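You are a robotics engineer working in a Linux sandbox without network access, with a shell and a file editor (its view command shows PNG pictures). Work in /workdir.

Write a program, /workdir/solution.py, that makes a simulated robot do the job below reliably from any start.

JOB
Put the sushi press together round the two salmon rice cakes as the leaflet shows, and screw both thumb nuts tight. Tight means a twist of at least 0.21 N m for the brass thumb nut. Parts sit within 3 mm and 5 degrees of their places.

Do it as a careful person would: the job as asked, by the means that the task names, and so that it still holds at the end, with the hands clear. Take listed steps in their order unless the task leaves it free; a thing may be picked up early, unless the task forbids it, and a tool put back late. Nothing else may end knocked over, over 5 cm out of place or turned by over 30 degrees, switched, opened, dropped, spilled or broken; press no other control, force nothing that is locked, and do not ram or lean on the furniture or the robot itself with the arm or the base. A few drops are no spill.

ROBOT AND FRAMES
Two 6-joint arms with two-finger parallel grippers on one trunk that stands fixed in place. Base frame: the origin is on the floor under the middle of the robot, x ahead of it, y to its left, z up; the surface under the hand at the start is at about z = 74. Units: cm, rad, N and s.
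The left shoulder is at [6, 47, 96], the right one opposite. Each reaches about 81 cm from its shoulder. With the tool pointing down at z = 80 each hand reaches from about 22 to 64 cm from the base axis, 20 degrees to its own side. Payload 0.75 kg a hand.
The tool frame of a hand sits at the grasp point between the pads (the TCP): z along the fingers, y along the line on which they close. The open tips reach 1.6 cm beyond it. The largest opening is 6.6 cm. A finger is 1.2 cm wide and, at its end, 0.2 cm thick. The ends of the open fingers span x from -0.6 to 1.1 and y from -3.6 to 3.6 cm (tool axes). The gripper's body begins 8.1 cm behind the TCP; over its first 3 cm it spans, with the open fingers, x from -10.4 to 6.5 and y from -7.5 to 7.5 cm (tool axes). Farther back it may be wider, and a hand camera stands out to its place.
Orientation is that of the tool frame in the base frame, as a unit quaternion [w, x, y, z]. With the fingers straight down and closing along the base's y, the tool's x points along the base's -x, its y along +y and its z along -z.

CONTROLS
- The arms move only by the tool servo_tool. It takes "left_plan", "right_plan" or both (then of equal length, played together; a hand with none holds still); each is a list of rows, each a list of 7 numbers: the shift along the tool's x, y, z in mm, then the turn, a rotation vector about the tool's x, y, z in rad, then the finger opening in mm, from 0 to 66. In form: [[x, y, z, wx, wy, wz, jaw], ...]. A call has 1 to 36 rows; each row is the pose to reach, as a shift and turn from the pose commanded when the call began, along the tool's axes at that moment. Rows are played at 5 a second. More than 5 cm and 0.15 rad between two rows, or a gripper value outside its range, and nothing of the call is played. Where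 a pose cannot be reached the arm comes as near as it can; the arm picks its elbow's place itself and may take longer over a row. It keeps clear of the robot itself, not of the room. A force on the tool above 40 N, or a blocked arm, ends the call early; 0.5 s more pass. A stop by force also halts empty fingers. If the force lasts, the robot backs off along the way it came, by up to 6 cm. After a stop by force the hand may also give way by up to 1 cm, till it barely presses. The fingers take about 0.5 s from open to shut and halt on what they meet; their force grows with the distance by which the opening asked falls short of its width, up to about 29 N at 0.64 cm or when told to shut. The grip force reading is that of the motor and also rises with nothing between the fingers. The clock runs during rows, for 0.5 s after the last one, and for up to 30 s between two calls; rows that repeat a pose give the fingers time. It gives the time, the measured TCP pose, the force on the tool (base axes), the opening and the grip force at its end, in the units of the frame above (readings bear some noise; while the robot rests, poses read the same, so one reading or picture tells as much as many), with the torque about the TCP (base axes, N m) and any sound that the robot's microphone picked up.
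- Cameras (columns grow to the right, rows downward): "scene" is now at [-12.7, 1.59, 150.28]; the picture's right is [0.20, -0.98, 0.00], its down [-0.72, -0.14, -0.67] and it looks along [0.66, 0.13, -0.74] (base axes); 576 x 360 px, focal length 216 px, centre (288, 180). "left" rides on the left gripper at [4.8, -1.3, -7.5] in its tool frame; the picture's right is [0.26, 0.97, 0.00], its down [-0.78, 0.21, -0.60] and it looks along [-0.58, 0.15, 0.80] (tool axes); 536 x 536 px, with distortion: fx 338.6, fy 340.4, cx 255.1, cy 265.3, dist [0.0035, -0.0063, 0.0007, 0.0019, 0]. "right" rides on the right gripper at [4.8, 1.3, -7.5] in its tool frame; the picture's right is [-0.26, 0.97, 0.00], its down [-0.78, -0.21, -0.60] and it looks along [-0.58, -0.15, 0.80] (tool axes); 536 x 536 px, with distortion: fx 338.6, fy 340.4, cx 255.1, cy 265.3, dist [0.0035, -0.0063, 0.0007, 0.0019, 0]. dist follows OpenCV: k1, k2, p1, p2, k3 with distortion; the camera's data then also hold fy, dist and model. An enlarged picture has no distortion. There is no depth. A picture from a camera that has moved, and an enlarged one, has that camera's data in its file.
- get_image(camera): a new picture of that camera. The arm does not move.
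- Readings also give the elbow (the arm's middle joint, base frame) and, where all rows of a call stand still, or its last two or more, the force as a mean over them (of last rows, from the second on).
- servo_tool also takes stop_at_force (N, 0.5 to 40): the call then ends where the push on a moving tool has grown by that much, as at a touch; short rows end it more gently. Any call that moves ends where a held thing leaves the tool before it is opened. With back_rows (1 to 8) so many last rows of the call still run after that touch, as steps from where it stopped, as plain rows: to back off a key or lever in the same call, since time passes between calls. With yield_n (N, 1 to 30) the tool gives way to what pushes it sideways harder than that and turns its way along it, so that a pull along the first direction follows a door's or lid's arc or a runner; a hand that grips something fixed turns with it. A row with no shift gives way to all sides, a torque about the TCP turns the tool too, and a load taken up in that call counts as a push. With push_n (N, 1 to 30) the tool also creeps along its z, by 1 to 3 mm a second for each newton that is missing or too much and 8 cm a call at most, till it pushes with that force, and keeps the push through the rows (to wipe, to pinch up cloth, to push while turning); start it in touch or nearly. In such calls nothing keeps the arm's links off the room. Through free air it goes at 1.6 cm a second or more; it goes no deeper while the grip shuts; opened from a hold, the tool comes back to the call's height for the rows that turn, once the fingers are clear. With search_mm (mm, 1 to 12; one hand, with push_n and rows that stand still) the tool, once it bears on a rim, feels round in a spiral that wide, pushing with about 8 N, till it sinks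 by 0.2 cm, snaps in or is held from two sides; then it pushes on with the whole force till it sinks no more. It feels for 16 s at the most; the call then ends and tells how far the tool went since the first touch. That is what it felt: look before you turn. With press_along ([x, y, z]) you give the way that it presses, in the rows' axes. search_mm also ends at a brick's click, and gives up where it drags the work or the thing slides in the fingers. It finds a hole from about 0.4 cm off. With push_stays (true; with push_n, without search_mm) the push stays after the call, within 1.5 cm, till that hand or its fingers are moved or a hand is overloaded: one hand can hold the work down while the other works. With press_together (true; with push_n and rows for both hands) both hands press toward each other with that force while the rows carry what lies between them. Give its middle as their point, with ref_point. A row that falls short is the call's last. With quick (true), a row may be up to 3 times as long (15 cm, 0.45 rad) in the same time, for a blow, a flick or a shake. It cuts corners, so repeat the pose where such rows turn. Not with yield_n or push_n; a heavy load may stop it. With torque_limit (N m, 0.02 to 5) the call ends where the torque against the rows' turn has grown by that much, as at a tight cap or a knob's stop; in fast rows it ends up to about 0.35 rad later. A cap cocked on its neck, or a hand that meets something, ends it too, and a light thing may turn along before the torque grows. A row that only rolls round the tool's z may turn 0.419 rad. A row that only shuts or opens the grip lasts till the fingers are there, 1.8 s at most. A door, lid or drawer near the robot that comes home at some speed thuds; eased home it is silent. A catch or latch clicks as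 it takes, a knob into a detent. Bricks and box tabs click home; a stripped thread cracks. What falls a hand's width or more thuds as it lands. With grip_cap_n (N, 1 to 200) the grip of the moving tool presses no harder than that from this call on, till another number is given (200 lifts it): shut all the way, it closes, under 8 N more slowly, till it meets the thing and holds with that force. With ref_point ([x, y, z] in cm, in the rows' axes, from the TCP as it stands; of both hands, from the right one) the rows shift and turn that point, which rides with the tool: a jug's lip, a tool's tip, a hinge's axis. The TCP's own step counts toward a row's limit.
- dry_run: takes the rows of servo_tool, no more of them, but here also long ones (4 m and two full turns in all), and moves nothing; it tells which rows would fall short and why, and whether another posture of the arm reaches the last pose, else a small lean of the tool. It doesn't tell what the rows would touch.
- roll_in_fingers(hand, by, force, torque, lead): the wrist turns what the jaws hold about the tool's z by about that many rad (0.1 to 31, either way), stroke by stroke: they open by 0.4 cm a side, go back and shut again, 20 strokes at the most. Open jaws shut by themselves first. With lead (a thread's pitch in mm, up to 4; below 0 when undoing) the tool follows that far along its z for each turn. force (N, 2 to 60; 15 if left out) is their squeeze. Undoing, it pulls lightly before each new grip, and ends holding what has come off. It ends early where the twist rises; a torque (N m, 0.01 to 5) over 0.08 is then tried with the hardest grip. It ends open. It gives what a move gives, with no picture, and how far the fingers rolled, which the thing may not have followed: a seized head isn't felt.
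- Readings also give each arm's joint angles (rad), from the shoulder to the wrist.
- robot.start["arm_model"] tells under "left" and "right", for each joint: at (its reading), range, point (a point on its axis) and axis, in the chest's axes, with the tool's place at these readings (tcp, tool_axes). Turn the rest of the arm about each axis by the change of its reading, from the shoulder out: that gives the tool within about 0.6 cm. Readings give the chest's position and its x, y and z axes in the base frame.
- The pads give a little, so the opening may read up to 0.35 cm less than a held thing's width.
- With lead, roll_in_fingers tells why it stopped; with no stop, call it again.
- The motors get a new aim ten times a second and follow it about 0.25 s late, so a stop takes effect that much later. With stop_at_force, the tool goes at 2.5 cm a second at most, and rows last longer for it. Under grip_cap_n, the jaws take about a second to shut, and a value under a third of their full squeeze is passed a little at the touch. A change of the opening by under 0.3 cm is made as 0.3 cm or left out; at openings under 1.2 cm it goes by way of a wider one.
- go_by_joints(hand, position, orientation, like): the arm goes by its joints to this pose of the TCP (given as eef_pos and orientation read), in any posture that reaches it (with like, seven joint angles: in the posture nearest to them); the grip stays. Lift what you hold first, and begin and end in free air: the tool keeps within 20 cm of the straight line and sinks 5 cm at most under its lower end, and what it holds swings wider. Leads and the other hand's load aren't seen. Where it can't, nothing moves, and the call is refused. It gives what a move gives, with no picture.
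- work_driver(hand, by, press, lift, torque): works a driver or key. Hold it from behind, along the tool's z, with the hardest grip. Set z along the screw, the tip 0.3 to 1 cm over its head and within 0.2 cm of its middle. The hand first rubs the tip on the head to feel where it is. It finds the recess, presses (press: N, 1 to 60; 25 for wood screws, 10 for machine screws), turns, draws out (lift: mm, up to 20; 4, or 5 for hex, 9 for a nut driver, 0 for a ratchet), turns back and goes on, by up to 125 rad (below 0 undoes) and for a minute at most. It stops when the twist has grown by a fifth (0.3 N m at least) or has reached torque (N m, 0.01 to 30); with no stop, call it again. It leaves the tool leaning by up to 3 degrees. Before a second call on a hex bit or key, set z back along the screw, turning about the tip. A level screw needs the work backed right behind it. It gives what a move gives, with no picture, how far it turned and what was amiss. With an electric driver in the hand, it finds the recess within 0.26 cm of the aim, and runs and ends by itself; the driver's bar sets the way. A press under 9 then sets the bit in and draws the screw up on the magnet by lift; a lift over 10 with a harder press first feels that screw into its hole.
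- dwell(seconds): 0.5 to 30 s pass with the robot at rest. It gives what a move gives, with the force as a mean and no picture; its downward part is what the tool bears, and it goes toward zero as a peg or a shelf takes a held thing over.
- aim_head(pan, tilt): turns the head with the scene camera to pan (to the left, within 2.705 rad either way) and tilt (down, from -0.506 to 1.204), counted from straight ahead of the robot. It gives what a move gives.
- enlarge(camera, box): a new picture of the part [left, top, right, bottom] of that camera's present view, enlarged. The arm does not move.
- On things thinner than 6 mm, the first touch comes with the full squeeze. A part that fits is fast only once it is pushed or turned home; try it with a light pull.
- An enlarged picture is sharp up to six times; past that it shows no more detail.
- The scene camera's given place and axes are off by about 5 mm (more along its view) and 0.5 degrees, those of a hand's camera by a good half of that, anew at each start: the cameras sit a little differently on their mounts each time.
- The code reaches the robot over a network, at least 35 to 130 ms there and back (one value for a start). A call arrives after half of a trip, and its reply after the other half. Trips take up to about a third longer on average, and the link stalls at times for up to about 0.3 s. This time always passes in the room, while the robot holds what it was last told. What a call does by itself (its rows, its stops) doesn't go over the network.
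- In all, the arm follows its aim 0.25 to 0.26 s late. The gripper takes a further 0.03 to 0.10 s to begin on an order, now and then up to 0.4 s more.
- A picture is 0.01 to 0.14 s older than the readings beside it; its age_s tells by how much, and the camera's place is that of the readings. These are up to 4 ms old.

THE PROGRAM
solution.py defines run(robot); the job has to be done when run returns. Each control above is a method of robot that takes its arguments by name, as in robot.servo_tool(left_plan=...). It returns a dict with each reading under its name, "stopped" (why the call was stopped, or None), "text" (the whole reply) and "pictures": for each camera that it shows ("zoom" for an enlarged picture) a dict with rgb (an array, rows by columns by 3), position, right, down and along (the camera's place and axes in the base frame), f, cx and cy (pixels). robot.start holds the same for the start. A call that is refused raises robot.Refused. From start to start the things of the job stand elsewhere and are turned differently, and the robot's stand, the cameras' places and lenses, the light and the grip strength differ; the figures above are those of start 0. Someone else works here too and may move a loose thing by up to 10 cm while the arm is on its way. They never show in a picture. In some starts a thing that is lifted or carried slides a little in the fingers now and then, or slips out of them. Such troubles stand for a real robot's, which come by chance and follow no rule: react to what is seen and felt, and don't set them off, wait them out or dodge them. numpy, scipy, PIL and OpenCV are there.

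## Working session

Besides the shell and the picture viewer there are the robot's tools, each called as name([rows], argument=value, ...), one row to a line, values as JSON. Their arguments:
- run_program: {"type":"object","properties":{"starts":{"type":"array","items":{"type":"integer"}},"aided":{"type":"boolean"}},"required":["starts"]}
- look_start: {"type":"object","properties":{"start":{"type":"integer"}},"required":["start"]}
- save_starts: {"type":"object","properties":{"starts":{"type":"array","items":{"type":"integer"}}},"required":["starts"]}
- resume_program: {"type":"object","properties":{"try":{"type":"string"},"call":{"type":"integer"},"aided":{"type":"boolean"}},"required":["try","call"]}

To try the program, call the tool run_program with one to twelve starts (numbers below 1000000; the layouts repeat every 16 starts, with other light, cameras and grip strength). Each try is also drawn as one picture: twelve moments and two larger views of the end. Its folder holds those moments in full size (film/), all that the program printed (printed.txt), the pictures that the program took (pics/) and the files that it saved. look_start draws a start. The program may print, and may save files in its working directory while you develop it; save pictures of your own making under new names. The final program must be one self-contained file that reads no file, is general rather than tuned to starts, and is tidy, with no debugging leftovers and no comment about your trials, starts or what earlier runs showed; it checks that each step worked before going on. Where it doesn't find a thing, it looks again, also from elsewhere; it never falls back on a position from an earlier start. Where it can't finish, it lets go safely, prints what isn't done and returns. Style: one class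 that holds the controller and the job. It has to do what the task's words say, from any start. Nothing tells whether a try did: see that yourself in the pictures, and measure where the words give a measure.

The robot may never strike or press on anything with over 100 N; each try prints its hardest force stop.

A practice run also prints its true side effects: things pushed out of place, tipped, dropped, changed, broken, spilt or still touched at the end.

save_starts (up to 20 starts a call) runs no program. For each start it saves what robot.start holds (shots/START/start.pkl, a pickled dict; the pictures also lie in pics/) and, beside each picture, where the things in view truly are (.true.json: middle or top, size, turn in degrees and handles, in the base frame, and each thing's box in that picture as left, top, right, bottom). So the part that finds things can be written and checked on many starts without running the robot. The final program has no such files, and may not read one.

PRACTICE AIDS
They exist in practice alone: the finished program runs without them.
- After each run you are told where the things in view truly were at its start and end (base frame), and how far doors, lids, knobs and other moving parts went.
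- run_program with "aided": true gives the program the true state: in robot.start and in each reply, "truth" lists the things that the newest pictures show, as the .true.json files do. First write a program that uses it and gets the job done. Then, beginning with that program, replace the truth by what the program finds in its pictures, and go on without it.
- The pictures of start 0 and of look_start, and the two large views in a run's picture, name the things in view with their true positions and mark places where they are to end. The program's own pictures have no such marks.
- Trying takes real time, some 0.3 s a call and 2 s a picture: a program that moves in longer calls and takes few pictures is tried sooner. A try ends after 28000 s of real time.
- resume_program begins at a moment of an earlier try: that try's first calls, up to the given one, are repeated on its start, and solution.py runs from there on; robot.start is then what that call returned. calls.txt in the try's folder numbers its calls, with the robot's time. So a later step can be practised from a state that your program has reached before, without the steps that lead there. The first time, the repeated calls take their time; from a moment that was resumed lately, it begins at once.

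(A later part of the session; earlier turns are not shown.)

```bash
cd /workdir/dev; cat p1*.py p2*.py
```

```text
"""Assembles the sushi press with two arms.

Every part has a small 3-D model. The head camera finds the parts, and the hand cameras refine their
poses by fitting the models' edges to the pictures. One hand carries a part while the other watches it,
so that each part is lined up by what is seen and not by the joint readings. Units: cm, rad, N.
"""
from functools import lru_cache
from itertools import combinations, product
from types import SimpleNamespace as Record

import cv2
import numpy as np
from scipy.spatial import ConvexHull
from scipy.spatial.transform import Rotation

# ---------------------------------------------------------------- poses

TABLE_Z = 74.0
TABLE_FRONT = 22.5
X, Y, Z = np.eye(3)


def turn(rotvec):
    return cv2.Rodrigues(np.asarray(rotvec, float))[0]


def rotvec_of(R):
    return Rotation.from_matrix(R[:3, :3]).as_rotvec()


def pose(p=(0, 0, 0), R=None):
    T = np.eye(4)
    T[:3, 3] = p
    if R is not None:
        T[:3, :3] = R
    return T


def flat_pose(x, y, yaw, z=TABLE_Z):
    return pose((x, y, z), turn(Z * yaw))


def inverse(T):
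    return pose(-T[:3, :3].T @ T[:3, 3], T[:3, :3].T)


def carry(T, points):
    return np.asarray(points) @ T[:3, :3].T + T[:3, 3]


def shifted(T, shift):
    return pose(T[:3, 3] + shift, T[:3, :3])


def nudged(T, step, pivot=None):
    """T turned about pivot (else its origin) by step[3:] and shifted by step[:3], in world axes."""
    R, pivot = turn(step[3:]), T[:3, 3] if pivot is None else pivot
    return pose(pivot + R @ (T[:3, 3] - pivot) + step[:3], R @ T[:3, :3])


def difference(A, B):
    """The step that nudged() needs to bring B to A."""
    return np.r_[A[:3, 3] - B[:3, 3], rotvec_of(A[:3, :3] @ B[:3, :3].T)]


def line_of_poses(waypoints, step, swing=0.1):
    """Poses along straight lines between the waypoints, the first one left out."""
    poses = []
    for A, B in zip(waypoints, waypoints[1:]):
        whole = difference(B, A)
        count = int(np.ceil(max(length(whole[:3]) / step, length(whole[3:]) / swing) - 1e-6))
        poses += [nudged(A, whole * (i + 1) / count) for i in range(count)]
    return poses or [waypoints[-1]]


def yaw_of(T):
    return np.arctan2(T[1, 0], T[0, 0])


def tilt_of(T):
    return np.arccos(np.clip(T[2, 2], -1, 1))


def wrap(angle, period=2 * np.pi):
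    return (angle + period / 2) % period - period / 2


def unit(v):
    v = np.asarray(v, float)
    return v / np.maximum(np.linalg.norm(v, axis=-1, keepdims=True), 1e-9)


def length(v):
    return float(np.linalg.norm(v))


# ---------------------------------------------------------------- models

GREY, PINE, CHERRY, LEAF, SALMON, BLUE, BRASS, BLACK, PAPER, STEEL, RICE = range(11)
CORNER, MARK, BARREL = range(3)
MOST_PLANES = 14

BASE_TOP, GROOVE_Y, GROOVE_FLOOR, LEAF_X = 2.35, 3.2, 1.75, 3.2
POST_X, POST_RADIUS, POST_SHOULDER, STUD_TOP = 11.21, 0.85, 9.2, 12.6
SLOT_X, BOARD_THICKNESS, LONG_HEIGHT, SHORT_HEIGHT = 6.41, 1.21, 4.79, 4.18
CAKE_SIDE, CAKE_HEIGHT, KNOB_RADIUS, BAR_WIDTH, BAR_HEIGHT = 4.72, 3.2, 1.29, 3.0, 1.58
NUT_RADIUS, NUT_HEIGHT, NUT_SEAT, THREAD_LENGTH, THREAD_PITCH = 1.46, 1.6, 10.93, 0.77, 0.125
TIP_X, TIP_Z, FULL_OPENING = 0.39, 1.49, 6.6


def edge_rows(a, b, n1, n2, material, kind=CORNER, radius=0.0, beyond=-1):
    """Points along the edge a-b, with the two faces' normals (for a mark: the face's, and the way out)."""
    a, b = np.asarray(a, float), np.asarray(b, float)
    count = max(1, round(length(b - a) / 0.2))
    shares = (np.arange(count) + 0.5) / count
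    rest = np.r_[unit(b - a), n1, n2, radius, kind, material, beyond, length(b - a) / count]
    return np.c_[a + shares[:, None] * (b - a), np.tile(rest, (count, 1))]


def sides(outline):
    """Start, end and outward normal of each side of an anticlockwise outline."""
    a = np.asarray(outline, float)
    b = np.roll(a, -1, axis=0)
    return a, b, unit(b - a)[:, ::-1] * [1, -1]


def oblong(x0, x1, y0, y1):
    return [(x0, y0), (x1, y0), (x1, y1), (x0, y1)]


def ring(x, radius, count):
    angles = np.arange(count) * 2 * np.pi / count
    return np.c_[x + radius * np.cos(angles), radius * np.sin(angles)]


def hull(corners, material):
    """A convex solid: its planes, and its edges as two corners with the normals of the faces that meet there."""
    corners = np.asarray(corners, float)
    planes = np.unique(ConvexHull(corners).equations.round(6) + 0.0, axis=0) * [1, 1, 1, -1]
    touch = np.abs(corners @ planes[:, :3].T - planes[:, 3]) < 1e-3
    edges = [(corners[i], corners[j], *planes[touch[i] & touch[j], :3][:2])
             for i, j in combinations(range(len(corners)), 2) if np.sum(touch[i] & touch[j]) > 1]
    return Record(corners=corners, planes=planes, edges=edges, material=material)


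def prism(outline, low, high, material, axes=(X, Y, Z)):
    flat = np.asarray(outline, float) @ axes[:2]
    return hull(np.r_[flat + low * axes[2], flat + high * axes[2]], material)


def prism_edges(outline, low, high, material, radius=0.0, axes=(X, Y, Z), upright=True):
    a, b, normals = (part @ axes[:2] for part in sides(outline))
    rows = []
    for i in range(len(a)):
        for level, cap in ((low, -axes[2]), (high, axes[2])):
            rows.append(edge_rows(a[i] + level * axes[2], b[i] + level * axes[2], cap, normals[i], material, radius=radius))
        if upright and normals[i - 1] @ (b[i] - a[i]) < 0:
            rows.append(edge_rows(a[i] + low * axes[2], a[i] + high * axes[2], normals[i - 1], normals[i], material,
                                  radius=radius))
    return rows


def mark_edges(outline, level, material, beyond, face=Z):
    """The outline of a patch or a hole on a level face. A hole has the material of what lies beyond it."""
    return [edge_rows((*a, level), (*b, level), face, (*normal, 0), material, MARK, beyond=beyond)
            for a, b, normal in zip(*sides(outline))]


def barrel_edges(x, radius, low, high, material):
    return [edge_rows((x, 0, start), (x, 0, end), X, Y, material, BARREL, radius)
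            for start, end in ((low, high), (high, low))]


def model(solids, edges=(), symmetry=np.pi):
    """Solids for hiding and touching, and edges for matching with pictures."""
    rows = np.concatenate([np.zeros((0, 17)), *edges])
    skin = np.concatenate([np.linspace(a, b, 2 + int(length(b - a) / 0.7)) for s in solids for a, b, *_ in s.edges])
    low, high = skin.min(axis=0), skin.max(axis=0)
    return Record(solids=solids, planes=np.array([np.resize(s.planes, (MOST_PLANES, 4)) for s in solids]),
                  materials=np.array([s.material for s in solids]), skin=np.unique(skin.round(2), axis=0),
                  low=low, high=high, middle=(low + high) / 2, reach=length(high - low) / 2, symmetry=symmetry,
                  point=rows[:, 0:3], tangent=rows[:, 3:6], n1=rows[:, 6:9], n2=rows[:, 9:12], radius=rows[:, 12],
                  kind=rows[:, 13].astype(int), material=rows[:, 14].astype(int), beyond=rows[:, 15].astype(int),
                  span=rows[:, 16])


def base_model():
    plate = oblong(-13.5, 13.5, -6, 6)
    solids, edges = [prism(plate, 0, BASE_TOP, CHERRY)], prism_edges(plate, 0.05, BASE_TOP - 0.08, CHERRY, 0.03)
    for side in (-1, 1):
        post, leaf = side * POST_X, oblong(side * LEAF_X - 2.4, side * LEAF_X + 2.4, -2.42, 2.42)
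        solids += [prism(leaf, BASE_TOP - 0.2, BASE_TOP + 0.005, LEAF),
                   prism(ring(post, POST_RADIUS, 8), BASE_TOP, POST_SHOULDER, STEEL),
                   prism(ring(post, 0.38, 8), POST_SHOULDER, STUD_TOP, STEEL)]
        edges += mark_edges(leaf, BASE_TOP, LEAF, CHERRY)
        edges += mark_edges(oblong(-9, 9, side * GROOVE_Y - 0.78, side * GROOVE_Y + 0.78), BASE_TOP, CHERRY, CHERRY)
        edges += barrel_edges(post, POST_RADIUS, BASE_TOP + 1, POST_SHOULDER, STEEL)
        edges += barrel_edges(post, 0.37, POST_SHOULDER + 0.3, STUD_TOP - 0.2, STEEL)
        edges += prism_edges(ring(post, POST_RADIUS, 16), 0, POST_SHOULDER, STEEL, upright=False)[1::2]
        edges += prism_edges(ring(post, 0.31, 12), 0, STUD_TOP, STEEL, upright=False)[1::2]
    return model(solids, edges)


def board_model(half, height, slots, depth, slots_up):
    axes, slot, chamfer, thick = (X, Z, Y), 0.655, 0.16, BOARD_THICKNESS / 2
    outline, ends = [(-half, 0), (half, 0), (half, height)], [half]
    for x in sorted(slots, reverse=True):
        outline += [(x + slot + chamfer, height), (x + slot, height - chamfer), (x + slot, height - depth),
                    (x - slot, height - depth), (x - slot, height - chamfer), (x - slot - chamfer, height)]
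        ends += [x + slot, x - slot]
    outline.append((-half, height))
    ends.append(-half)
    pieces = [oblong(-half, half, 0, height - depth)]
    pieces += [oblong(ends[i + 1], ends[i], 0, height) for i in range(0, len(ends), 2)]
    if not slots_up:
        outline, *pieces = ([(x, height - z) for x, z in reversed(shape)] for shape in [outline, *pieces])
    return model([prism(piece, -thick, thick, PINE, axes) for piece in pieces],
                 prism_edges(outline, -thick, thick, PINE, 0.04, axes))


def bar_model():
    plank = oblong(-13, 13, -BAR_WIDTH / 2, BAR_WIDTH / 2)
    edges = prism_edges(plank, 0, BAR_HEIGHT, CHERRY, 0.03)
    for x, (level, face) in product((-POST_X, POST_X), ((0, -Z), (BAR_HEIGHT, Z))):
        edges += mark_edges(ring(x, 0.48, 16), level, CHERRY, CHERRY, face)
    return model([prism(plank, 0, BAR_HEIGHT, CHERRY)], edges)


def block_model():
    square, plate, top = oblong(-2.5, 2.5, -2.5, 2.5), 1.19, 3.5
    return model([prism(square, 0, plate, PINE), prism(ring(0, KNOB_RADIUS, 12), plate, top, CHERRY)],
                 prism_edges(square, 0, plate, PINE, 0.04) + barrel_edges(0, KNOB_RADIUS, plate, top - 0.1, CHERRY)
                 + prism_edges(ring(0, KNOB_RADIUS, 32), plate, top, CHERRY, 0.03, upright=False), np.pi / 2)


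def cake_model(size=(CAKE_SIDE, CAKE_SIDE)):
    salmon, rice = (oblong(-x, x, -y, y) for x, y in (np.array(size) / 2, np.minimum(np.add(size, 0.14), CAKE_SIDE) / 2))
    level, grains = CAKE_HEIGHT - 0.49, prism_edges(rice, 0.2, CAKE_HEIGHT - 0.8, RICE, 0.1)
    return model([prism(rice, 0, level, RICE), prism(salmon, level, CAKE_HEIGHT, SALMON)],
                 prism_edges(salmon, level, CAKE_HEIGHT, SALMON, 0.15) + grains[0::3] + grains[2::3], np.pi / 2)


def nut_model():
    boss = 0.3
    return model([prism(ring(0, NUT_RADIUS, 12), 0, NUT_HEIGHT, BRASS)],
                 prism_edges(ring(0, NUT_RADIUS, 36), boss, NUT_HEIGHT, BRASS, upright=False)
                 + barrel_edges(0, NUT_RADIUS, boss, NUT_HEIGHT, BRASS)
                 + mark_edges(ring(0, 0.4, 16), NUT_HEIGHT, BRASS, BRASS), 0.0)


def finger_model(side):
    """A wedge in the tool's frame, with the inside of its tip at y = 0."""
    def section(back):
        return [(x, side * y, TIP_Z - back) for x in (TIP_X - 0.495 - 0.36 * back, TIP_X + 0.495 + 0.188 * back)
                for y in (0.1 * back, 0.176 + 0.484 * back)]

    root = [(x, side * y, TIP_Z - 9) for x in (-3, 3) for y in (0.9, 2.7)]
    return model([hull(section(0) + section(4.8), BLACK), hull(section(4.8) + root, BLACK)],
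                 [edge_rows(*edge, BLACK) for edge in hull(section(0) + section(2.5), BLACK).edges
                  if max(edge[0][2], edge[1][2]) > 0])


def palm_model():
    boxes = [(-2.6, 2.6, -7.5, 7.5, -11.3, -7.8), (-3.6, 3.2, -3.2, 3.2, -22, -10), (-11, -3, -2.3, 2.3, -14.7, -9.3),
             (2, 6.6, -2.2, 2.2, -10, -7.6)]
    return model([prism(oblong(*box[:4]), *box[4:], BLACK) for box in boxes])


def plain_model(outline, low, high, material, radius=0.0, axes=(X, Y, Z)):
    return model([prism(outline, low, high, material, axes)], prism_edges(outline, low, high, material, radius, axes))


MODELS = {
    "base": base_model(), "bar": bar_model(), "block": block_model(), "cake": cake_model(), "nut": nut_model(),
    "long board": board_model(8.78, LONG_HEIGHT, (-SLOT_X, 0, SLOT_X), 2.18, True),
    "short board": board_model(5.37, SHORT_HEIGHT, (-GROOVE_Y, GROOVE_Y), 2.12, False),
    "platter": plain_model(oblong(-8.25, 8.25, -3.9, 3.9), 0, 0.8, BLUE, 0.15),
    "leaflet": plain_model([(-9.65, 0), (9.65, 0), (0, 26.5)], -21, 21, PAPER, axes=(Y, Z, X)),
    "finger+": finger_model(1), "finger-": finger_model(-1), "palm": palm_model(),
}


def new_thing(name, T):
    return Record(name=name, model=MODELS[name], T=T, seat=None, tight=False, support=0.0, seen=0, merit=0.0)


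def middle_of(thing):
    return carry(thing.T, thing.model.middle)


def gripper_things(T, opening):
    return [new_thing(name, T @ pose(Y * side * opening / 2))
            for name, side in (("finger+", 1), ("finger-", -1), ("palm", 0))]


def bulk(things):
    """The things as one obstacle: points on their edges, and the planes of their solids."""
    planes = []
    for thing in things:
        normals = thing.model.planes[..., :3] @ thing.T[:3, :3].T
        planes.append(np.dstack([normals, thing.model.planes[..., 3] + normals @ thing.T[:3, 3]]))
    corners = [carry(thing.T, solid.corners) for thing in things for solid in thing.model.solids]
    return Record(points=np.concatenate([carry(thing.T, thing.model.skin) for thing in things]),
                  planes=np.concatenate(planes), low=np.array([c.min(axis=0) for c in corners]),
                  high=np.array([c.max(axis=0) for c in corners]))


def gap_to_points(body, points, far):
    gap = far
    points = points[np.all((points > body.low.min(axis=0) - far) & (points < body.high.max(axis=0) + far), axis=1)]
    if len(points):
        for i in np.flatnonzero(np.all((body.low < points.max(axis=0) + far) & (body.high > points.min(axis=0) - far), axis=1)):
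            gap = min(gap, np.min(np.max(body.planes[i, :, :3] @ points.T - body.planes[i, :, 3:], axis=0)))
    return gap


def gap_between(mover, T, fixed, far=3.0, table=True):
    """The least distance, up to far, from a bulk at pose T to a fixed bulk and the table."""
    points = carry(T, mover.points)
    gap = min(gap_to_points(fixed, points, far), gap_to_points(mover, carry(inverse(T), fixed.points), far))
    return min(gap, points[:, 2].min() - TABLE_Z) if table else gap
from p1_geom import *  # DEV
# ---------------------------------------------------------------- pictures

# For each colour: mean, spread and correlations of log(R/G), log(B/G) and log brightness, against the table's grey.
COLOURS = [
    (GREY, (0.0, 0.0, -0.1), (0.03, 0.03, 0.25), (-0.5, 0.0, 0.0)),
    (PINE, (0.14, -0.21, 0.0), (0.035, 0.048, 0.35), (-0.6, -0.25, 0.4)),
    (CHERRY, (0.36, -0.24, -0.5), (0.055, 0.055, 0.32), (-0.65, 0.05, 0.25)),
    (LEAF, (-0.38, -0.6, -0.38), (0.07, 0.09, 0.25), (0.6, 0.2, 0.2)),
    (SALMON, (0.47, -0.34, 0.04), (0.11, 0.11, 0.18), (-0.88, -0.6, 0.55)),
    (SALMON, (0.58, -0.43, -0.75), (0.055, 0.06, 0.28), (-0.6, 0.3, 0.2)),
    (BLUE, (-0.15, 0.27, -0.62), (0.06, 0.06, 0.28), (-0.8, 0.3, -0.25)),
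    (BRASS, (0.17, -0.52, -0.38), (0.04, 0.1, 0.33), (-0.5, 0.2, 0.1)),
< truncated lines 335-374 >
...pe[1::-1], cv2.CV_32FC1)
        rgb = cv2.remap(rgb, *maps, cv2.INTER_LINEAR, borderMode=cv2.BORDER_REPLICATE)
    return Record(camera=camera, focal=np.diag(K)[:2], centre=K[:2, 2] - 0.5, size=np.array(rgb.shape[1::-1]),
                  rgb=cv2.GaussianBlur(rgb, (0, 0), 0.7), odds=None)


def project(view, points):
    """Pixels and depths of world points."""
    local = (points - view.camera.T[:3, 3]) @ view.camera.T[:3, :3]
    return local[..., :2] / np.maximum(local[..., 2:], 0.5) * view.focal + view.centre, local[..., 2]


def rays(view, pixels):
    local = (np.asarray(pixels, float) - view.centre) / view.focal
    return np.concatenate([local, np.ones_like(local[..., :1])], axis=-1) @ view.camera.T[:3, :3].T


def on_level(view, pixels, z):
    eye, way = view.camera.T[:3, 3], rays(view, pixels)
    return eye + way * ((z - eye[2]) / np.minimum(way[..., 2:], -1e-3))


def in_picture(view, pixels, margin=0):
    return np.all((pixels >= margin) & (pixels <= view.size - 1 - margin), axis=-1)


def odds_at(view, material, pixels):
    at = np.clip(np.rint(pixels), 0, view.size - 1).astype(int)
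    return view.odds[material, at[..., 1], at[..., 0]]


def table_white(view, things, known=None):
    """The colour of the bare table in this picture, or the known one where too little of it shows."""
    grid = np.stack(np.meshgrid(np.arange(4, view.size[0], 12), np.arange(4, view.size[1], 12)), axis=-1).reshape(-1, 2)
    spots = on_level(view, grid, TABLE_Z)
    bare = (spots[:, 0] > TABLE_FRONT + 2) & (spots[:, 0] < 80) & (np.abs(spots[:, 1]) < 55)
    bare &= np.isinf(first_hit(view.camera.T[:3, 3], spots, things)[0])
    seen = view.rgb[grid[bare, 1], grid[bare, 0]]
    if known is None:
        known = np.median(seen[seen.sum(axis=1) > 0.6 * np.percentile(seen.sum(axis=1), 75)], axis=0)
    white = known
    for tolerance in (0.15, 0.08):
        features = colour_features(seen, white)
        like = (np.abs(features[:, :2]).max(axis=1) < tolerance) & (features[:, 2] > -0.5)
        if like.sum() < 60:
            return known
        white = np.median(seen[like], axis=0)
    return white


def first_hit(eye, targets, things, inset=0.0):
    """Where each ray from eye through a target first meets a thing (1 is the target), and the material there.

    The things count as smaller by inset, which may differ from thing to thing (rows) and from ray to ray.
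    """
    nearest, material = np.full(len(targets), np.inf), np.full(len(targets), GREY)
    ways = unit(targets - eye)
    for thing, shrink in zip(things, np.broadcast_to(inset, (len(things), len(targets)))):
        shape, middle = thing.model, middle_of(thing) - eye
        near = np.flatnonzero(middle @ middle - (ways @ middle) ** 2 < shape.reach ** 2)
        if not len(near):
            continue
        planes = shape.planes[:, :max(len(s.planes) for s in shape.solids)]
        rate = planes[..., :3] @ ((targets[near] - eye) @ thing.T[:3, :3]).T
        rate[np.abs(rate) < 1e-9] = 1e-9
        cross = ((planes[..., 3] - planes[..., :3] @ carry(inverse(thing.T), eye))[..., None] - shrink[near]) / rate
        enter, leave = np.where(rate < 0, cross, -np.inf).max(axis=1), np.where(rate > 0, cross, np.inf).min(axis=1)
        enter[(enter >= leave) | (enter < 0.05)] = np.inf
        which, reach = enter.argmin(axis=0), enter.min(axis=0)
        closer = reach < nearest[near]
        nearest[near[closer]], material[near[closer]] = reach[closer], shape.materials[which[closer]]
    return nearest, material


def dot(a, b):
    return np.einsum("ij,ij->i", a, b)


def visible_edges(view, subjects, things, spacing=5.0):
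    """Points on the edges of the subjects that should show, with the materials inside and outside of them."""
    def joined(key, convert=lambda thing, values: values):
        return np.concatenate([convert(thing, getattr(thing.model, key)) for thing in subjects])

    eye = view.camera.T[:3, 3]
    owner = np.repeat(np.arange(len(subjects)), [len(thing.model.point) for thing in subjects])
    point = joined("point", lambda thing, values: carry(thing.T, values))
    pixel, depth = project(view, point)
    ahead = (depth > 2) & in_picture(view, pixel, -20)
    owner, point = owner[ahead], point[ahead]
    tangent, n1, n2 = (joined(key, lambda thing, values: values @ thing.T[:3, :3].T)[ahead] for key in ("tangent", "n1", "n2"))
    radius, kind, material, beyond, span = (joined(key)[ahead] for key in ("radius", "kind", "material", "beyond", "span"))
    sight = unit(eye - point)
    face1, face2, bend = dot(n1, sight), dot(n2, sight), dot(n1, n2)
    corner, mark, barrel = (kind == k for k in (CORNER, MARK, BARREL))
    crease = corner & (face1 > 0) & (face2 > 0)
    across = unit(np.cross(tangent, sight))
    lit = np.where((n1[:, 2] > n2[:, 2])[:, None], n2 - n1, n1 - n2)
    outward = np.where(mark[:, None], n2, np.where(crease[:, None], lit, n1 + n2))
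    across *= np.where(barrel | (dot(across, outward) > 0), 1, -1)[:, None]
    point = point - (corner * radius / (1 + bend + 1e-6))[:, None] * (n1 + n2)
    point += radius[:, None] * np.where(crease[:, None], unit(n1 + n2), across)
    pixel, depth = project(view, point)
    run = project(view, point + tangent * span[:, None])[0] - pixel
    shown = barrel | (mark & (face1 > 0.15)) | (corner & (np.maximum(face1, face2) > 0))
    shown &= ~crease | ((np.minimum(face1, face2) > 0.15) & (bend < 0.5) & (material != BLACK))
    shown &= in_picture(view, pixel, 4)
    passed = np.floor(np.cumsum(np.linalg.norm(run, axis=1) * shown) / spacing)
    keep = np.flatnonzero(shown & (np.diff(passed, prepend=-1) > 0))
    own = np.array([[thing is subject for subject in subjects] for thing in things])[:, owner[keep]]
    keep = keep[first_hit(eye, point[keep], things, np.where(own, 0.06, -0.2))[0] > 1 - 0.1 / depth[keep]]
    normal = unit(run[keep])[:, ::-1] * [1, -1]
    normal *= np.sign(dot(normal, project(view, point[keep] + 0.05 * across[keep])[0] - pixel[keep]))[:, None]
    inside, outside = material[keep], first_hit(eye, eye + rays(view, pixel[keep] + 3 * normal), things)[1]
    outside = np.where(mark[keep], beyond[keep], np.where(crease[keep], inside, outside))
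    step = np.where(mark[keep] & (inside == outside), 1, 0) - (crease & (np.abs(n1[:, 2] - n2[:, 2]) > 0.7))[keep]
    return Record(view=view, owner=owner[keep], point=point[keep], pixel=pixel[keep], normal=normal, inside=inside,
                  outside=outside, step=step, outline=(inside != outside) & (outside != BLACK) & (inside < STEEL),
                  crosswise=np.abs(joined("tangent")[ahead][keep, 0]) < 0.5)


def match_edges(edges, reach):
    """Gives each edge point the likeliest edge in the picture along its normal, and a weight for it."""
    view, steps = edges.view, np.arange(-reach - 4, reach + 5)
    line = (edges.pixel[:, None] + steps[:, None] * edges.normal[:, None]).astype(np.float32)
    colour = np.sqrt(cv2.remap(view.rgb, line[..., 0], line[..., 1], cv2.INTER_LINEAR, borderMode=cv2.BORDER_REPLICATE))
    slope = colour[:, 4:-2] - colour[:, 2:-4]
    brighter = slope.sum(axis=2) * edges.step[:, None]
    strength = np.where(edges.step[:, None] != 0, np.maximum(brighter, 0) / 3 ** 0.5, np.linalg.norm(slope, axis=2))
    own, other = odds_at(view, edges.inside[:, None], line), odds_at(view, edges.outside[:, None], line)
    black = odds_at(view, BLACK, line) * ~np.isin(edges.inside, (STEEL, BLACK))[:, None]
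    hole = (edges.step > 0)[:, None]
    own = np.where(hole, own + black, own)
    plain = ((edges.outside != edges.inside) & (edges.inside < STEEL))[:, None]
    other = np.where(plain, np.maximum(other, 0.5 * (1 - own) - 0.2 * black), other)
    suits = (own[:, :-8] + own[:, 1:-7] + own[:, 2:-6]) * (other[:, 6:-2] + other[:, 7:-1] + other[:, 8:]) / 9
    before, peak, after = strength[:, :-2], strength[:, 1:-1], strength[:, 2:]
    quality = (peak >= before) * (peak > after) * peak ** 2 / (peak ** 2 + 0.6 ** 2) * suits
    quality *= in_picture(view, line[:, 4:-4], 2) & (edges.outside != BLACK)[:, None]
    best = np.argmax(quality * np.sqrt(peak) * np.exp(-0.5 * (steps[4:-4] / (0.7 * reach)) ** 2), axis=1)
    at = (np.arange(len(best)), best)
    fraction = 0.5 * (before[at] - after[at]) / np.minimum(before[at] - 2 * peak[at] + after[at], -1e-6)
    edges.found = edges.pixel + (best - reach + np.clip(fraction, -0.5, 0.5))[:, None] * edges.normal
    edges.weight = np.where(quality[at] > 0.1, quality[at], 0) * np.where(edges.inside == edges.outside, 0.5, 1.0)
    edges.hidden = (black[:, reach:reach + 9].max(axis=1) > 0.6) & ~hole[:, 0]


# ---------------------------------------------------------------- fitting models to pictures

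def among(item, items):
    return any(item is other for other in items)


def without(items, *unwanted):
    return [item for item in items if not among(item, unwanted)]


def place(things, poses):
    for thing, T in zip(things, poses):
        thing.T = T


def covariance_of(spread, axes=np.eye(3)):
    both = np.kron(np.eye(2), axes)
    return both @ np.diag(np.square(spread) + 1e-10) @ both.T


def on_table(shift, swing):
    return covariance_of([shift, shift, 0, 0, 0, swing])


def freedom(bodies, pivot, covariance):
    """Lets cameras and things move as one, about a pivot, by about as much as the covariance says."""
    return Record(bodies=bodies, pivot=np.array(pivot), covariance=covariance, total=np.zeros(6))


def use_freedom(free, step):
    for body in free.bodies:
        body.T = nudged(body.T, step, free.pivot + free.total[:3])
    free.total = free.total + step


def pixel_gain(edges, subjects, free, directions):
    """How far each edge point moves along a direction in the picture for each of a freedom's six steps."""
    view = edges.view
    pixel, depth = project(view, edges.point)
    gain = np.c_[directions * view.focal, -dot(directions, pixel - view.centre)] / depth[:, None] @ view.camera.T[:3, :3].T
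    sign = np.array([among(thing, free.bodies) for thing in subjects], float)[edges.owner] - among(view.camera, free.bodies)
    return sign[:, None] * np.c_[gain, np.cross(edges.point - free.pivot - free.total[:3], gain)]


def align_coarsely(views, subjects, things, free):
    """Searches one freedom for the step that lays the outlines best on their colours."""
    parts = []
    for view in views:
        edges = visible_edges(view, subjects, things, 9.0)
        gain = np.stack([pixel_gain(edges, subjects, free, np.tile(axis, (len(edges.point), 1))) for axis in np.eye(2)], axis=1)
        use = np.flatnonzero(edges.outline & gain.any(axis=(1, 2)))
        use = use[::1 + len(use) // 100]
        parts.append((view, edges.inside[use], edges.pixel[use], edges.normal[use], gain[use].reshape(-1, 6)))
    root, dice = np.linalg.cholesky(free.covariance), np.random.default_rng(0)
    best = np.zeros((1, 6))
    for scale, band in ((1.3, 7), (0.5, 5), (0.2, 4), (0.08, 3)):
        draws = np.r_[best, np.repeat(best, 600 // len(best), axis=0) + scale * dice.standard_normal((600, 6))]
        score = -0.5 * np.sum(draws ** 2, axis=1)
        for view, inside, pixel, normal, gain in parts:
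            at = pixel + (draws @ root.T @ gain.T).reshape(len(draws), -1, 2)
            contrast = odds_at(view, inside, at - band * normal) - odds_at(view, inside, at + band * normal)
            score += np.sum(contrast * in_picture(view, at), axis=1)
        best = draws[np.argsort(-score)[:6]]
    use_freedom(free, root @ best[0])


def rate_support(subjects, matches):
    """Gives each subject .seen, the number of its outline points that should show, and .support, the share found.

    The crosswise edges are also counted alone, since the long ones still match when a thing has shifted lengthwise.
    """
    counts = np.zeros((4, len(subjects)))
    for edges in matches:
        good = (edges.weight > 0.1) & (np.abs(edges.miss) < edges.noise)
        for row, (among_them, chosen) in zip(counts, product((True, edges.crosswise), (good, good | ~edges.hidden))):
            row += np.bincount(edges.owner, edges.outline & among_them & chosen, len(subjects))
    for thing, (found, expected, found_across, expected_across) in zip(subjects, counts.T):
        thing.seen, thing.support = expected, min(found / max(expected, 1), (found_across + 2) / (expected_across + 2) + 0.25)
        thing.counts = (found, expected, found_across, expected_across)  # DEV


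def fit(views, subjects, things, freedoms, reaches=(9, 6, 4, 3)):
    """Uses the freedoms to lay the subjects' edges on those in the pictures."""
    stiffness = np.zeros((6 * len(freedoms),) * 2)
    for i, free in enumerate(freedoms):
        stiffness[6 * i:6 * i + 6, 6 * i:6 * i + 6] = np.linalg.inv(free.covariance)
    for reach in reaches:
        matches = [edges for edges in (visible_edges(view, subjects, things, 5.0 if reach < 6 else 8.0) for view in views)
                   if len(edges.point)]
        for edges in matches:
            match_edges(edges, reach)
            edges.gain = np.hstack([pixel_gain(edges, subjects, free, edges.normal) for free in freedoms])
            edges.noise = np.hypot(1.5, 0.06 * edges.view.focal[0] / project(edges.view, edges.point)[1])
            edges.miss = edges.offset = dot(edges.found - edges.pixel, edges.normal)
        for scale in (0.6, 0.45, 0.35, 0.25):
            normal, pull = stiffness.copy(), -stiffness @ np.concatenate([free.total for free in freedoms])
            for edges in matches:
                tolerance = np.maximum(scale * reach, 0.6 * edges.noise)
                weighted = edges.gain.T * (edges.weight / (1 + (edges.miss / tolerance) ** 2) ** 2 / edges.noise ** 2)
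                normal, pull = normal + weighted @ edges.gain, pull + weighted @ edges.offset
            step = np.linalg.solve(normal, pull)
            for edges in matches:
                edges.miss = edges.offset - edges.gain @ step
        for i, free in enumerate(freedoms):
            use_freedom(free, step[6 * i:6 * i + 6])
    remaining = np.linalg.inv(normal)
    for i, free in enumerate(freedoms):
        free.remaining = remaining[6 * i:6 * i + 6, 6 * i:6 * i + 6]
    rate_support(subjects, matches)
    return matches


def track(views, group, things, pivot, covariance):
    """Finds things that move as one near their poses, searching farther where the first doesn't show there.

    Gives a freedom for a last fit.
    """
    start, tried = [thing.T for thing in group], []
    for scale in (0, 1, 3):
        place(group, start)
        free = freedom(group, pivot, covariance * max(scale, 1) ** 2)
        if scale:
            align_coarsely(views, group, things, free)
        fit(views, group, things, [free], (9, 6, 4))
        tried.append((group[0].support - 0.04 * scale, [thing.T for thing in group], free))
        if group[0].support > 0.85:
            break
    _, poses, free = max(tried, key=lambda entry: entry[0])
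    place(group, poses)
    return free
```

```bash
cd /workdir/dev; sed -n 12,58p p2_see.py; cat p3*.py p4*.py
```

```text
    (BLUE, (-0.15, 0.27, -0.62), (0.06, 0.06, 0.28), (-0.8, 0.3, -0.25)),
    (BRASS, (0.17, -0.52, -0.38), (0.04, 0.1, 0.33), (-0.5, 0.2, 0.1)),
    (BLACK, (0.01, 0.0, -1.2), (0.05, 0.045, 0.27), (-0.4, 0.0, 0.0)),
    (PAPER, (0.03, -0.01, 0.38), (0.03, 0.03, 0.11), (-0.5, 0.0, 0.0)),
]
# The colours in which each material may show.
LOOKS = {m: [m] for m in range(STEEL)} | {GREY: [GREY, PAPER], STEEL: [GREY, PAPER, BLACK], RICE: [GREY, PAPER]}


def colour_features(rgb, white):
    logs = np.log(rgb / np.float32(white) + np.float32(0.04))
    return np.stack([logs[..., 0] - logs[..., 1], logs[..., 2] - logs[..., 1], logs.mean(axis=-1)], axis=-1)


def colour_odds(rgb, white):
    """How well each pixel suits each material, from 0 to 1."""
    features = np.ascontiguousarray(colour_features(rgb, white).reshape(-1, 3).T)
    odds = np.zeros((STEEL, features.shape[1]), np.float32)
    for colour, mean, spread, (a, b, c) in COLOURS:
        covariance = np.outer(spread, spread) * [[1, a, b], [a, 1, c], [b, c, 1]]
        whiten = np.linalg.inv(np.linalg.cholesky(covariance)).astype(np.float32)
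        off = whiten @ (features - np.float32(mean)[:, None])
        odds[colour] += np.linalg.det(whiten) * (1 + np.sum(off * off, axis=0) / 8) ** -5.5
    odds /= odds.sum(axis=0) + 1e-5
    return np.array([odds[LOOKS[m]].sum(axis=0) for m in range(len(LOOKS))]).reshape(-1, *rgb.shape[:2])


def nearest_rotation(columns):
    u, _, vt = np.linalg.svd(np.array(columns).T)
    return u @ vt


def camera_pose(picture):
    return pose(picture["position"], nearest_rotation([picture["right"], picture["down"], picture["along"]]))


def new_view(picture, camera):
    """A picture freed of distortion. camera.T is where it is believed to have been taken from."""
    K = np.array([[picture["f"], 0, picture["cx"]], [0, picture.get("fy", picture["f"]), picture["cy"]], [0, 0, 1]])
    rgb = picture["rgb"].astype(np.float32)
    if np.any(picture.get("dist", 0)):
        maps = cv2.initUndistortRectifyMap(K, np.array(picture["dist"], float), None, K, rgb.shape[1::-1], cv2.CV_32FC1)
        rgb = cv2.remap(rgb, *maps, cv2.INTER_LINEAR, borderMode=cv2.BORDER_REPLICATE)
    return Record(camera=camera, focal=np.diag(K)[:2], centre=K[:2, 2] - 0.5, size=np.array(rgb.shape[1::-1]),
                  rgb=cv2.GaussianBlur(rgb, (0, 0), 0.7), odds=None)


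from p2_see import *  # DEV
# ---------------------------------------------------------------- finding things

WANTED = {"leaflet": 1, "base": 1, "bar": 1, "cake": 2, "platter": 1, "block": 2, "long board": 2, "short board": 3, "nut": 2}
PLATTER_TOP = 0.8
# The parts in the leaflet's order, each with the tilts (degrees about its x axis) at which it can lie still.
RESTS = {"long board": (0, 90, 180), "cake": (0, 90, 180), "short board": (0, 90, 180), "block": (0, 90, 118, 180),
         "bar": (0, 90), "nut": (0, 90, 180)}


def resting_pose(name, tilt=0, level=0.0, pitch=0):
    """The pose of a tilted thing with its middle over the origin and its lowest point this high above the table."""
    shape, R = MODELS[name], turn(Y * np.radians(pitch)) @ turn(X * np.radians(tilt))
    middle = R @ shape.middle
    return pose((-middle[0], -middle[1], TABLE_Z + level - np.min(shape.skin @ R[2])), R)


def silhouette(view, things, corner=(0, 0), size=None):
    """The material that the things show in each pixel of a window, and -1 elsewhere."""
    picture, solids = np.full(tuple(view.size if size is None else size)[::-1], -1, np.int16), []
    for thing in things:
        nearer = thing.T[:3, 2] * np.sign((view.camera.T[:3, 3] - middle_of(thing)) @ thing.T[:3, 2])
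        for solid in thing.model.solids:
            corners = carry(thing.T, solid.corners)
            solids.append((np.max(corners @ nearer), corners, solid.material))
    for _, corners, material in sorted(solids, key=lambda solid: solid[0]):
        outline = cv2.convexHull(np.rint((project(view, corners)[0] - corner) * 16).astype(np.int32))
        cv2.fillConvexPoly(picture, outline, int(material), cv2.LINE_8, 4)
    return picture


def on_work_area(points):
    return (points[..., 0] > TABLE_FRONT) & (points[..., 0] < 88) & (np.abs(points[..., 1] - 5) < 58)


def reduced(view, factor):
    odds = view.odds[:, factor // 2::factor, factor // 2::factor]
    return Record(camera=view.camera, focal=view.focal / factor, centre=(view.centre - factor // 2) / factor,
                  size=np.array(odds.shape[:0:-1]), odds=odds)


def likely_places(view, name, rests, known, count):
    """Poses of a thing, resting in one of the given ways, whose silhouettes suit the colours that known things leave over."""
    shape, margin = MODELS[name], 200
    view = reduced(view, 1 + int(shape.reach / 8))
    colours = [m for m in dict.fromkeys(shape.materials) if m < STEEL]
    covered = silhouette(view, known)
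    spare = {m: view.odds[m] * (1 - cv2.dilate(np.uint8(covered == m), np.ones((3, 3), np.uint8))) for m in colours}
    seeds = np.argwhere(spare[colours[-1]] > 0.6)[:, ::-1]
    inner = {m: np.pad(np.maximum(spare[m], np.float32(0.4) * (covered >= 0)), margin) for m in colours}
    outer, cell, places = np.pad(sum(spare.values()), margin), max(8.0, 0.8 * shape.reach), []
    for rest in rests:
        level = carry(rest, shape.middle)[2]
        spots = on_level(view, seeds, level)
        cells, sizes = np.unique(np.rint(spots[on_work_area(spots), :2] / cell), axis=0, return_counts=True)
        yaws = np.arange(0, (shape.symmetry if abs(rest[2, 2]) > 0.99 else 2 * np.pi) + 1e-3, min(0.2, 0.9 / shape.reach))
        for x, y in cells[sizes > 8] * cell:
            centre, depth = project(view, np.array([x, y, level]))
            half, slack = (int(size * view.focal[0] / max(depth, 1)) + 4 for size in (shape.reach, 0.55 * cell))
            corner = np.rint(centre).astype(int) - half
            left, top = corner - slack + margin
            window = np.s_[top:top + 2 * (half + slack) + 1, left:left + 2 * (half + slack) + 1]
            if min(left, top) < 0 or outer[window].shape != (2 * (half + slack) + 1,) * 2:
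                continue
            for yaw in yaws:
                T = flat_pose(x, y, yaw, 0) @ rest
                drawn = silhouette(view, [new_thing(name, T)], corner, (2 * half + 1,) * 2)
                rim = np.float32(cv2.dilate(np.uint8(drawn >= 0), np.ones((7, 7), np.uint8)) & (drawn < 0))
                score = sum(cv2.matchTemplate(inner[m][window], np.float32(drawn == m), cv2.TM_CCORR) for m in colours)
                score /= max(1, np.isin(drawn, colours).sum())
                score -= 0.5 * cv2.matchTemplate(outer[window], rim, cv2.TM_CCORR) / max(1, rim.sum())
                _, best, _, at = cv2.minMaxLoc(score)
                spot = on_level(view, centre + at - slack, level)
                if best > 0.42 and on_work_area(spot):
                    places.append((best, shifted(T, spot - (x, y, level))))
    chosen, fixed = [], bulk(known) if known else None
    for _, T in sorted(places, key=lambda place: -place[0]):
        if len(chosen) < count and all(mismatch(shape, T, other) > 1.5 for other in chosen) and can_lie(name, T, fixed, 0.9):
            chosen.append(T)
    return chosen


def like_poses(shape, T):
    """The poses in which a thing looks the same as at T."""
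    return [T @ flat_pose(0, 0, yaw, 0) for yaw in np.arange(0, 6.2, shape.symmetry or np.pi / 12)]


def nearest_like(shape, goal, T):
    """Of the poses that look like the goal, the one nearest to T."""
    R = goal[:3, :3].T @ T[:3, :3]
    yaw = np.arctan2(R[1, 0] - R[0, 1], R[0, 0] + R[1, 1])
    return goal @ flat_pose(0, 0, yaw - wrap(yaw, shape.symmetry) if shape.symmetry else yaw, 0)


def mismatch(shape, T, goal):
    """How far the farthest point of a thing at T is from where it would be at the goal."""
    return np.linalg.norm(carry(T, shape.skin) - carry(nearest_like(shape, goal, T), shape.skin), axis=1).max()


def colour_share(view, thing, things):
    """How well the pixels in which the thing should show suit its colours."""
    rows, columns = np.nonzero(silhouette(view, [thing])[::2, ::2] >= 0)
    pixels, eye = 2 * np.c_[columns, rows], view.camera.T[:3, 3]
    targets = eye + rays(view, pixels)
    reach, material = first_hit(eye, targets, [thing], 0.08)
    shown = (reach < first_hit(eye, targets, without(things, thing))[0]) & (material < STEEL)
    return odds_at(view, material[shown], pixels[shown]).mean() if shown.any() else 0.0


def can_lie(name, T, fixed, slack):
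    """Tells whether a thing at T would touch the table or the fixed bulk, and be inside of neither."""
    body = bulk([new_thing(name, T)])
    gap = body.points[:, 2].min() - TABLE_Z if fixed is None else gap_between(body, np.eye(4), fixed, 2)
    return -slack < gap < slack + PLATTER_TOP * (name == "cake")


def best_match(name, places, views, known, covariance):
    """Fits a thing to the views from each of the places. Gives the best one, whose .merit runs from 0 to 1."""
    tried, fixed = [new_thing(name, np.eye(4))], bulk(known) if known else None
    for T in places:
        thing = new_thing(name, T)
        fit(views, [thing], known + [thing], [freedom([thing], middle_of(thing), covariance)], (11, 8, 5, 3))
        if thing.seen > 10 and can_lie(name, thing.T, fixed, 0.4):
            thing.merit = thing.support * colour_share(views[0], thing, known + [thing])
            tried.append(thing)
    DEBUG.append((name, [(round(float(t.merit), 2), round(np.degrees(tilt_of(t.T)))) for t in sorted(tried[1:], key=lambda t: -t.merit)[:4]]))  # DEV
    return max(tried, key=lambda thing: thing.merit)


def find(name, rests, views, known):
    """The likeliest thing of this kind besides the known ones. The first view is searched, and all are used for fitting."""
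    return best_match(name, likely_places(views[0], name, rests, known, 4 * len(rests)), views, known, on_table(1.0, 0.2))


def find_anyhow(name, views, known, homes):
    """Like find, for a part that may be at one of its homes, or lie in any way on the table or on other things."""
    rests = [resting_pose(name, tilt) for tilt in RESTS.get(name, [0])] + [resting_pose(name, 0, PLATTER_TOP)] * (name == "cake")
    anyhow = covariance_of([0.7, 0.7, 0.4, 0.15, 0.15, 0.2])
    best = max(find(name, rests, views, known), best_match(name, homes, views, known, anyhow / 4), key=lambda thing: thing.merit)
    if best.merit > 0.75 or name not in RESTS:
        return best
    rests = [resting_pose(name, *way) for way in product(range(0, max(RESTS[name]) + 1, 30), (0.4, 2.2, 4.0, 5.5, 6.7, 9.1, 11.2),
                                                         (-20, 0, 20) if name.endswith("board") else [0])]
    askew = best_match(name, likely_places(views[0], name, rests, known, 30), views, known, anyhow)
    return askew if askew.merit > best.merit + 0.05 else best


DEBUG = []  # DEV
from p3_find import *  # DEV
# ---------------------------------------------------------------- arms

HANDS = ("left", "right")
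JOINTS = [0, 1, 3, 4, 5, 6]
ARM_LINK, WRIST_TO_TOOL, FARTHEST = 30.3, 20.0, 59.3


def new_arm(start, hand):
    """An arm's six moving joints, and what is believed about it.

    .error holds the offsets of the joint readings and a remaining step of the tool; .doubt is its covariance.
    """
    description, chest = start["arm_model"][hand], np.array(start["chest position"])
    at, limits, points, axes = (np.array(description[key], float)[JOINTS] for key in ("at", "range", "point", "axis"))
    return Record(name=hand, side=1 if hand == "left" else -1, at=at, limits=limits, points=points + chest, axes=unit(axes),
                  tool=pose(description["tcp"] + chest, nearest_rotation(description["tool_axes"])),
                  shoulder=points[1] + chest, q=at, command=None, jaw=FULL_OPENING, width=FULL_OPENING, error=np.zeros(12),
                  doubt=np.diag(np.square([0.012, 0.015, 0.025, 0.035, 0.035, 0.05, 0.6, 0.6, 0.2, 0.003, 0.003, 0.003])),
                  mount=inverse(pose_in(start, hand)) @ camera_pose(start["pictures"][hand]), load=None, hold=None,
                  tried=[])


def pose_in(reply, hand):
    return pose(reply[hand + "_eef_pos"], Rotation.from_quat(np.roll(reply[hand + "_orientation"], -1)).as_matrix())


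def forward(arm, q):
    """The tool's pose at these joint angles, and its Jacobian (shift, then turn)."""
    R, p, axes, points = np.eye(3), np.zeros(3), np.empty((6, 3)), np.empty((6, 3))
    for j in range(6):
        axes[j], points[j] = R @ arm.axes[j], R @ arm.points[j] + p
        R = R @ turn(arm.axes[j] * (q[j] - arm.at[j]))
        p = points[j] - R @ arm.points[j]
    T = pose(p, R) @ arm.tool
    return T, np.c_[np.cross(axes, T[:3, 3] - points), axes].T


def joints_for(arm, T, q):
    """Joint angles near q that put the tool at T, and how far (cm) they miss it."""
    scale = np.array([1, 1, 1, 20, 20, 20.0])
    for _ in range(30):
        reached, J = forward(arm, q)
        miss = difference(T, reached) * scale
        if length(miss) < 0.003:
            break
        J = J * scale[:, None]
        step = np.linalg.solve(J.T @ J + 0.3 * np.eye(6), J.T @ miss)
        q = np.clip(q + step / max(1.0, np.abs(step).max() / 0.4), *arm.limits.T)
    return q, length(miss)


def posture_for(arm, T):
    """The joint angles for T with the elbow up and the wrist bent forward, or None."""
    line = wrist_of(T) - arm.shoulder
    q, miss = joints_for(arm, T, np.array([np.arctan2(line[1], line[0]), 0, 1.8, 0, 1.2, 0]))
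    return q if miss < 0.1 and q[4] > 0.1 else None


def tool_of(arm):
    """Where the tool is believed to be in truth."""
    return nudged(forward(arm, arm.q + arm.error[:6])[0], arm.error[6:])


def readings_for(arm, T, q):
    """The joint readings near q at which the tool is truly at T."""
    true, miss = joints_for(arm, nudged(T, -arm.error[6:]), q + arm.error[:6])
    return true - arm.error[:6], miss


def roll_of(arm):
    """How far the wrist is rolled anticlockwise, seen from behind the tool."""
    return arm.side * arm.q[5]


def friction_band(arm, q):
    """Middle and half width of the band in which each joint comes to rest, counted from its command."""
    beyond = length((wrist_of(forward(arm, q)[0]) - arm.shoulder)[:2]) - 45
    return (np.array([0, 17.5 + 0.33 * beyond, 6, 0, 0, 0]) / 1000, np.array([2.5, 11.5 + 0.15 * beyond, 5.5, 1, 1.5, 1]) / 1000)


def error_gain(arm):
    return np.hstack([forward(arm, arm.q + arm.error[:6])[1], np.eye(6)])


def add_doubt(arm, shift, swing):
    arm.doubt[6:, 6:] += covariance_of([shift] * 3 + [swing] * 3)


def hand_freedom(arm, bodies):
    gain = error_gain(arm)
    return freedom(bodies, tool_of(arm)[:3, 3], gain @ arm.doubt @ gain.T)


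def learn_from(arm, free):
    """Shares out what a fit found about the tool's pose among the arm's errors."""
    share = arm.doubt @ error_gain(arm).T @ np.linalg.inv(free.covariance)
    arm.error = arm.error + share @ free.total
    arm.doubt = arm.doubt - share @ (free.covariance - free.remaining) @ share.T
    add_doubt(arm, 0.04, 0.002)


def wrist_of(T):
    return T[..., :3, 3] - WRIST_TO_TOOL * T[..., :3, 2]


def strain(arm, T, headroom=0.0):
    """A cost for stretching and twisting to the tool poses T; infinite where they are out of reach."""
    line = wrist_of(T) - arm.shoulder
    distance = np.linalg.norm(line, axis=-1)
    stretch = np.maximum(distance, np.linalg.norm(line + Z * headroom, axis=-1))
    across = unit(np.cross(Z, line))
    sag = np.sqrt(np.maximum(ARM_LINK ** 2 - distance ** 2 / 4, 0))[..., None]
    forearm = unit(line / 2 - sag * np.cross(unit(line), across))
    bend = np.arccos(np.clip(np.sum(forearm * T[..., :3, 2], axis=-1), -1, 1))
    hinge = unit(np.cross(forearm, T[..., :3, 2]))
    roll, twist = (np.arccos(np.clip(np.sum(hinge * axis, axis=-1), -1, 1)) for axis in (across, T[..., :3, 1]))
    cost = (np.maximum(stretch - 53, 0) / 3.5) ** 2 + (twist / 1.7) ** 4 + (roll / 1.3) ** 4 + (np.maximum(0.6 - bend, 0) / 0.2) ** 2
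    possible = (stretch < FARTHEST) & (np.linalg.norm(line[..., :2], axis=-1) > 17)
    return np.where(possible & (twist < 2.6) & (roll < 2.0) & (bend > 0.2) & (bend < 2.05), cost, np.inf)


def within_reach(arm, T):
    """T, drawn level toward the shoulder as far as the arm's length demands."""
    line = wrist_of(T) - arm.shoulder
    spare = np.sqrt((FARTHEST - 0.3) ** 2 - line[2] ** 2) - length(line[:2])
    return shifted(T, min(spare, 0) * unit(line * [1, 1, 0]))


def arm_things(arm):
    return gripper_things(tool_of(arm), arm.width)
```

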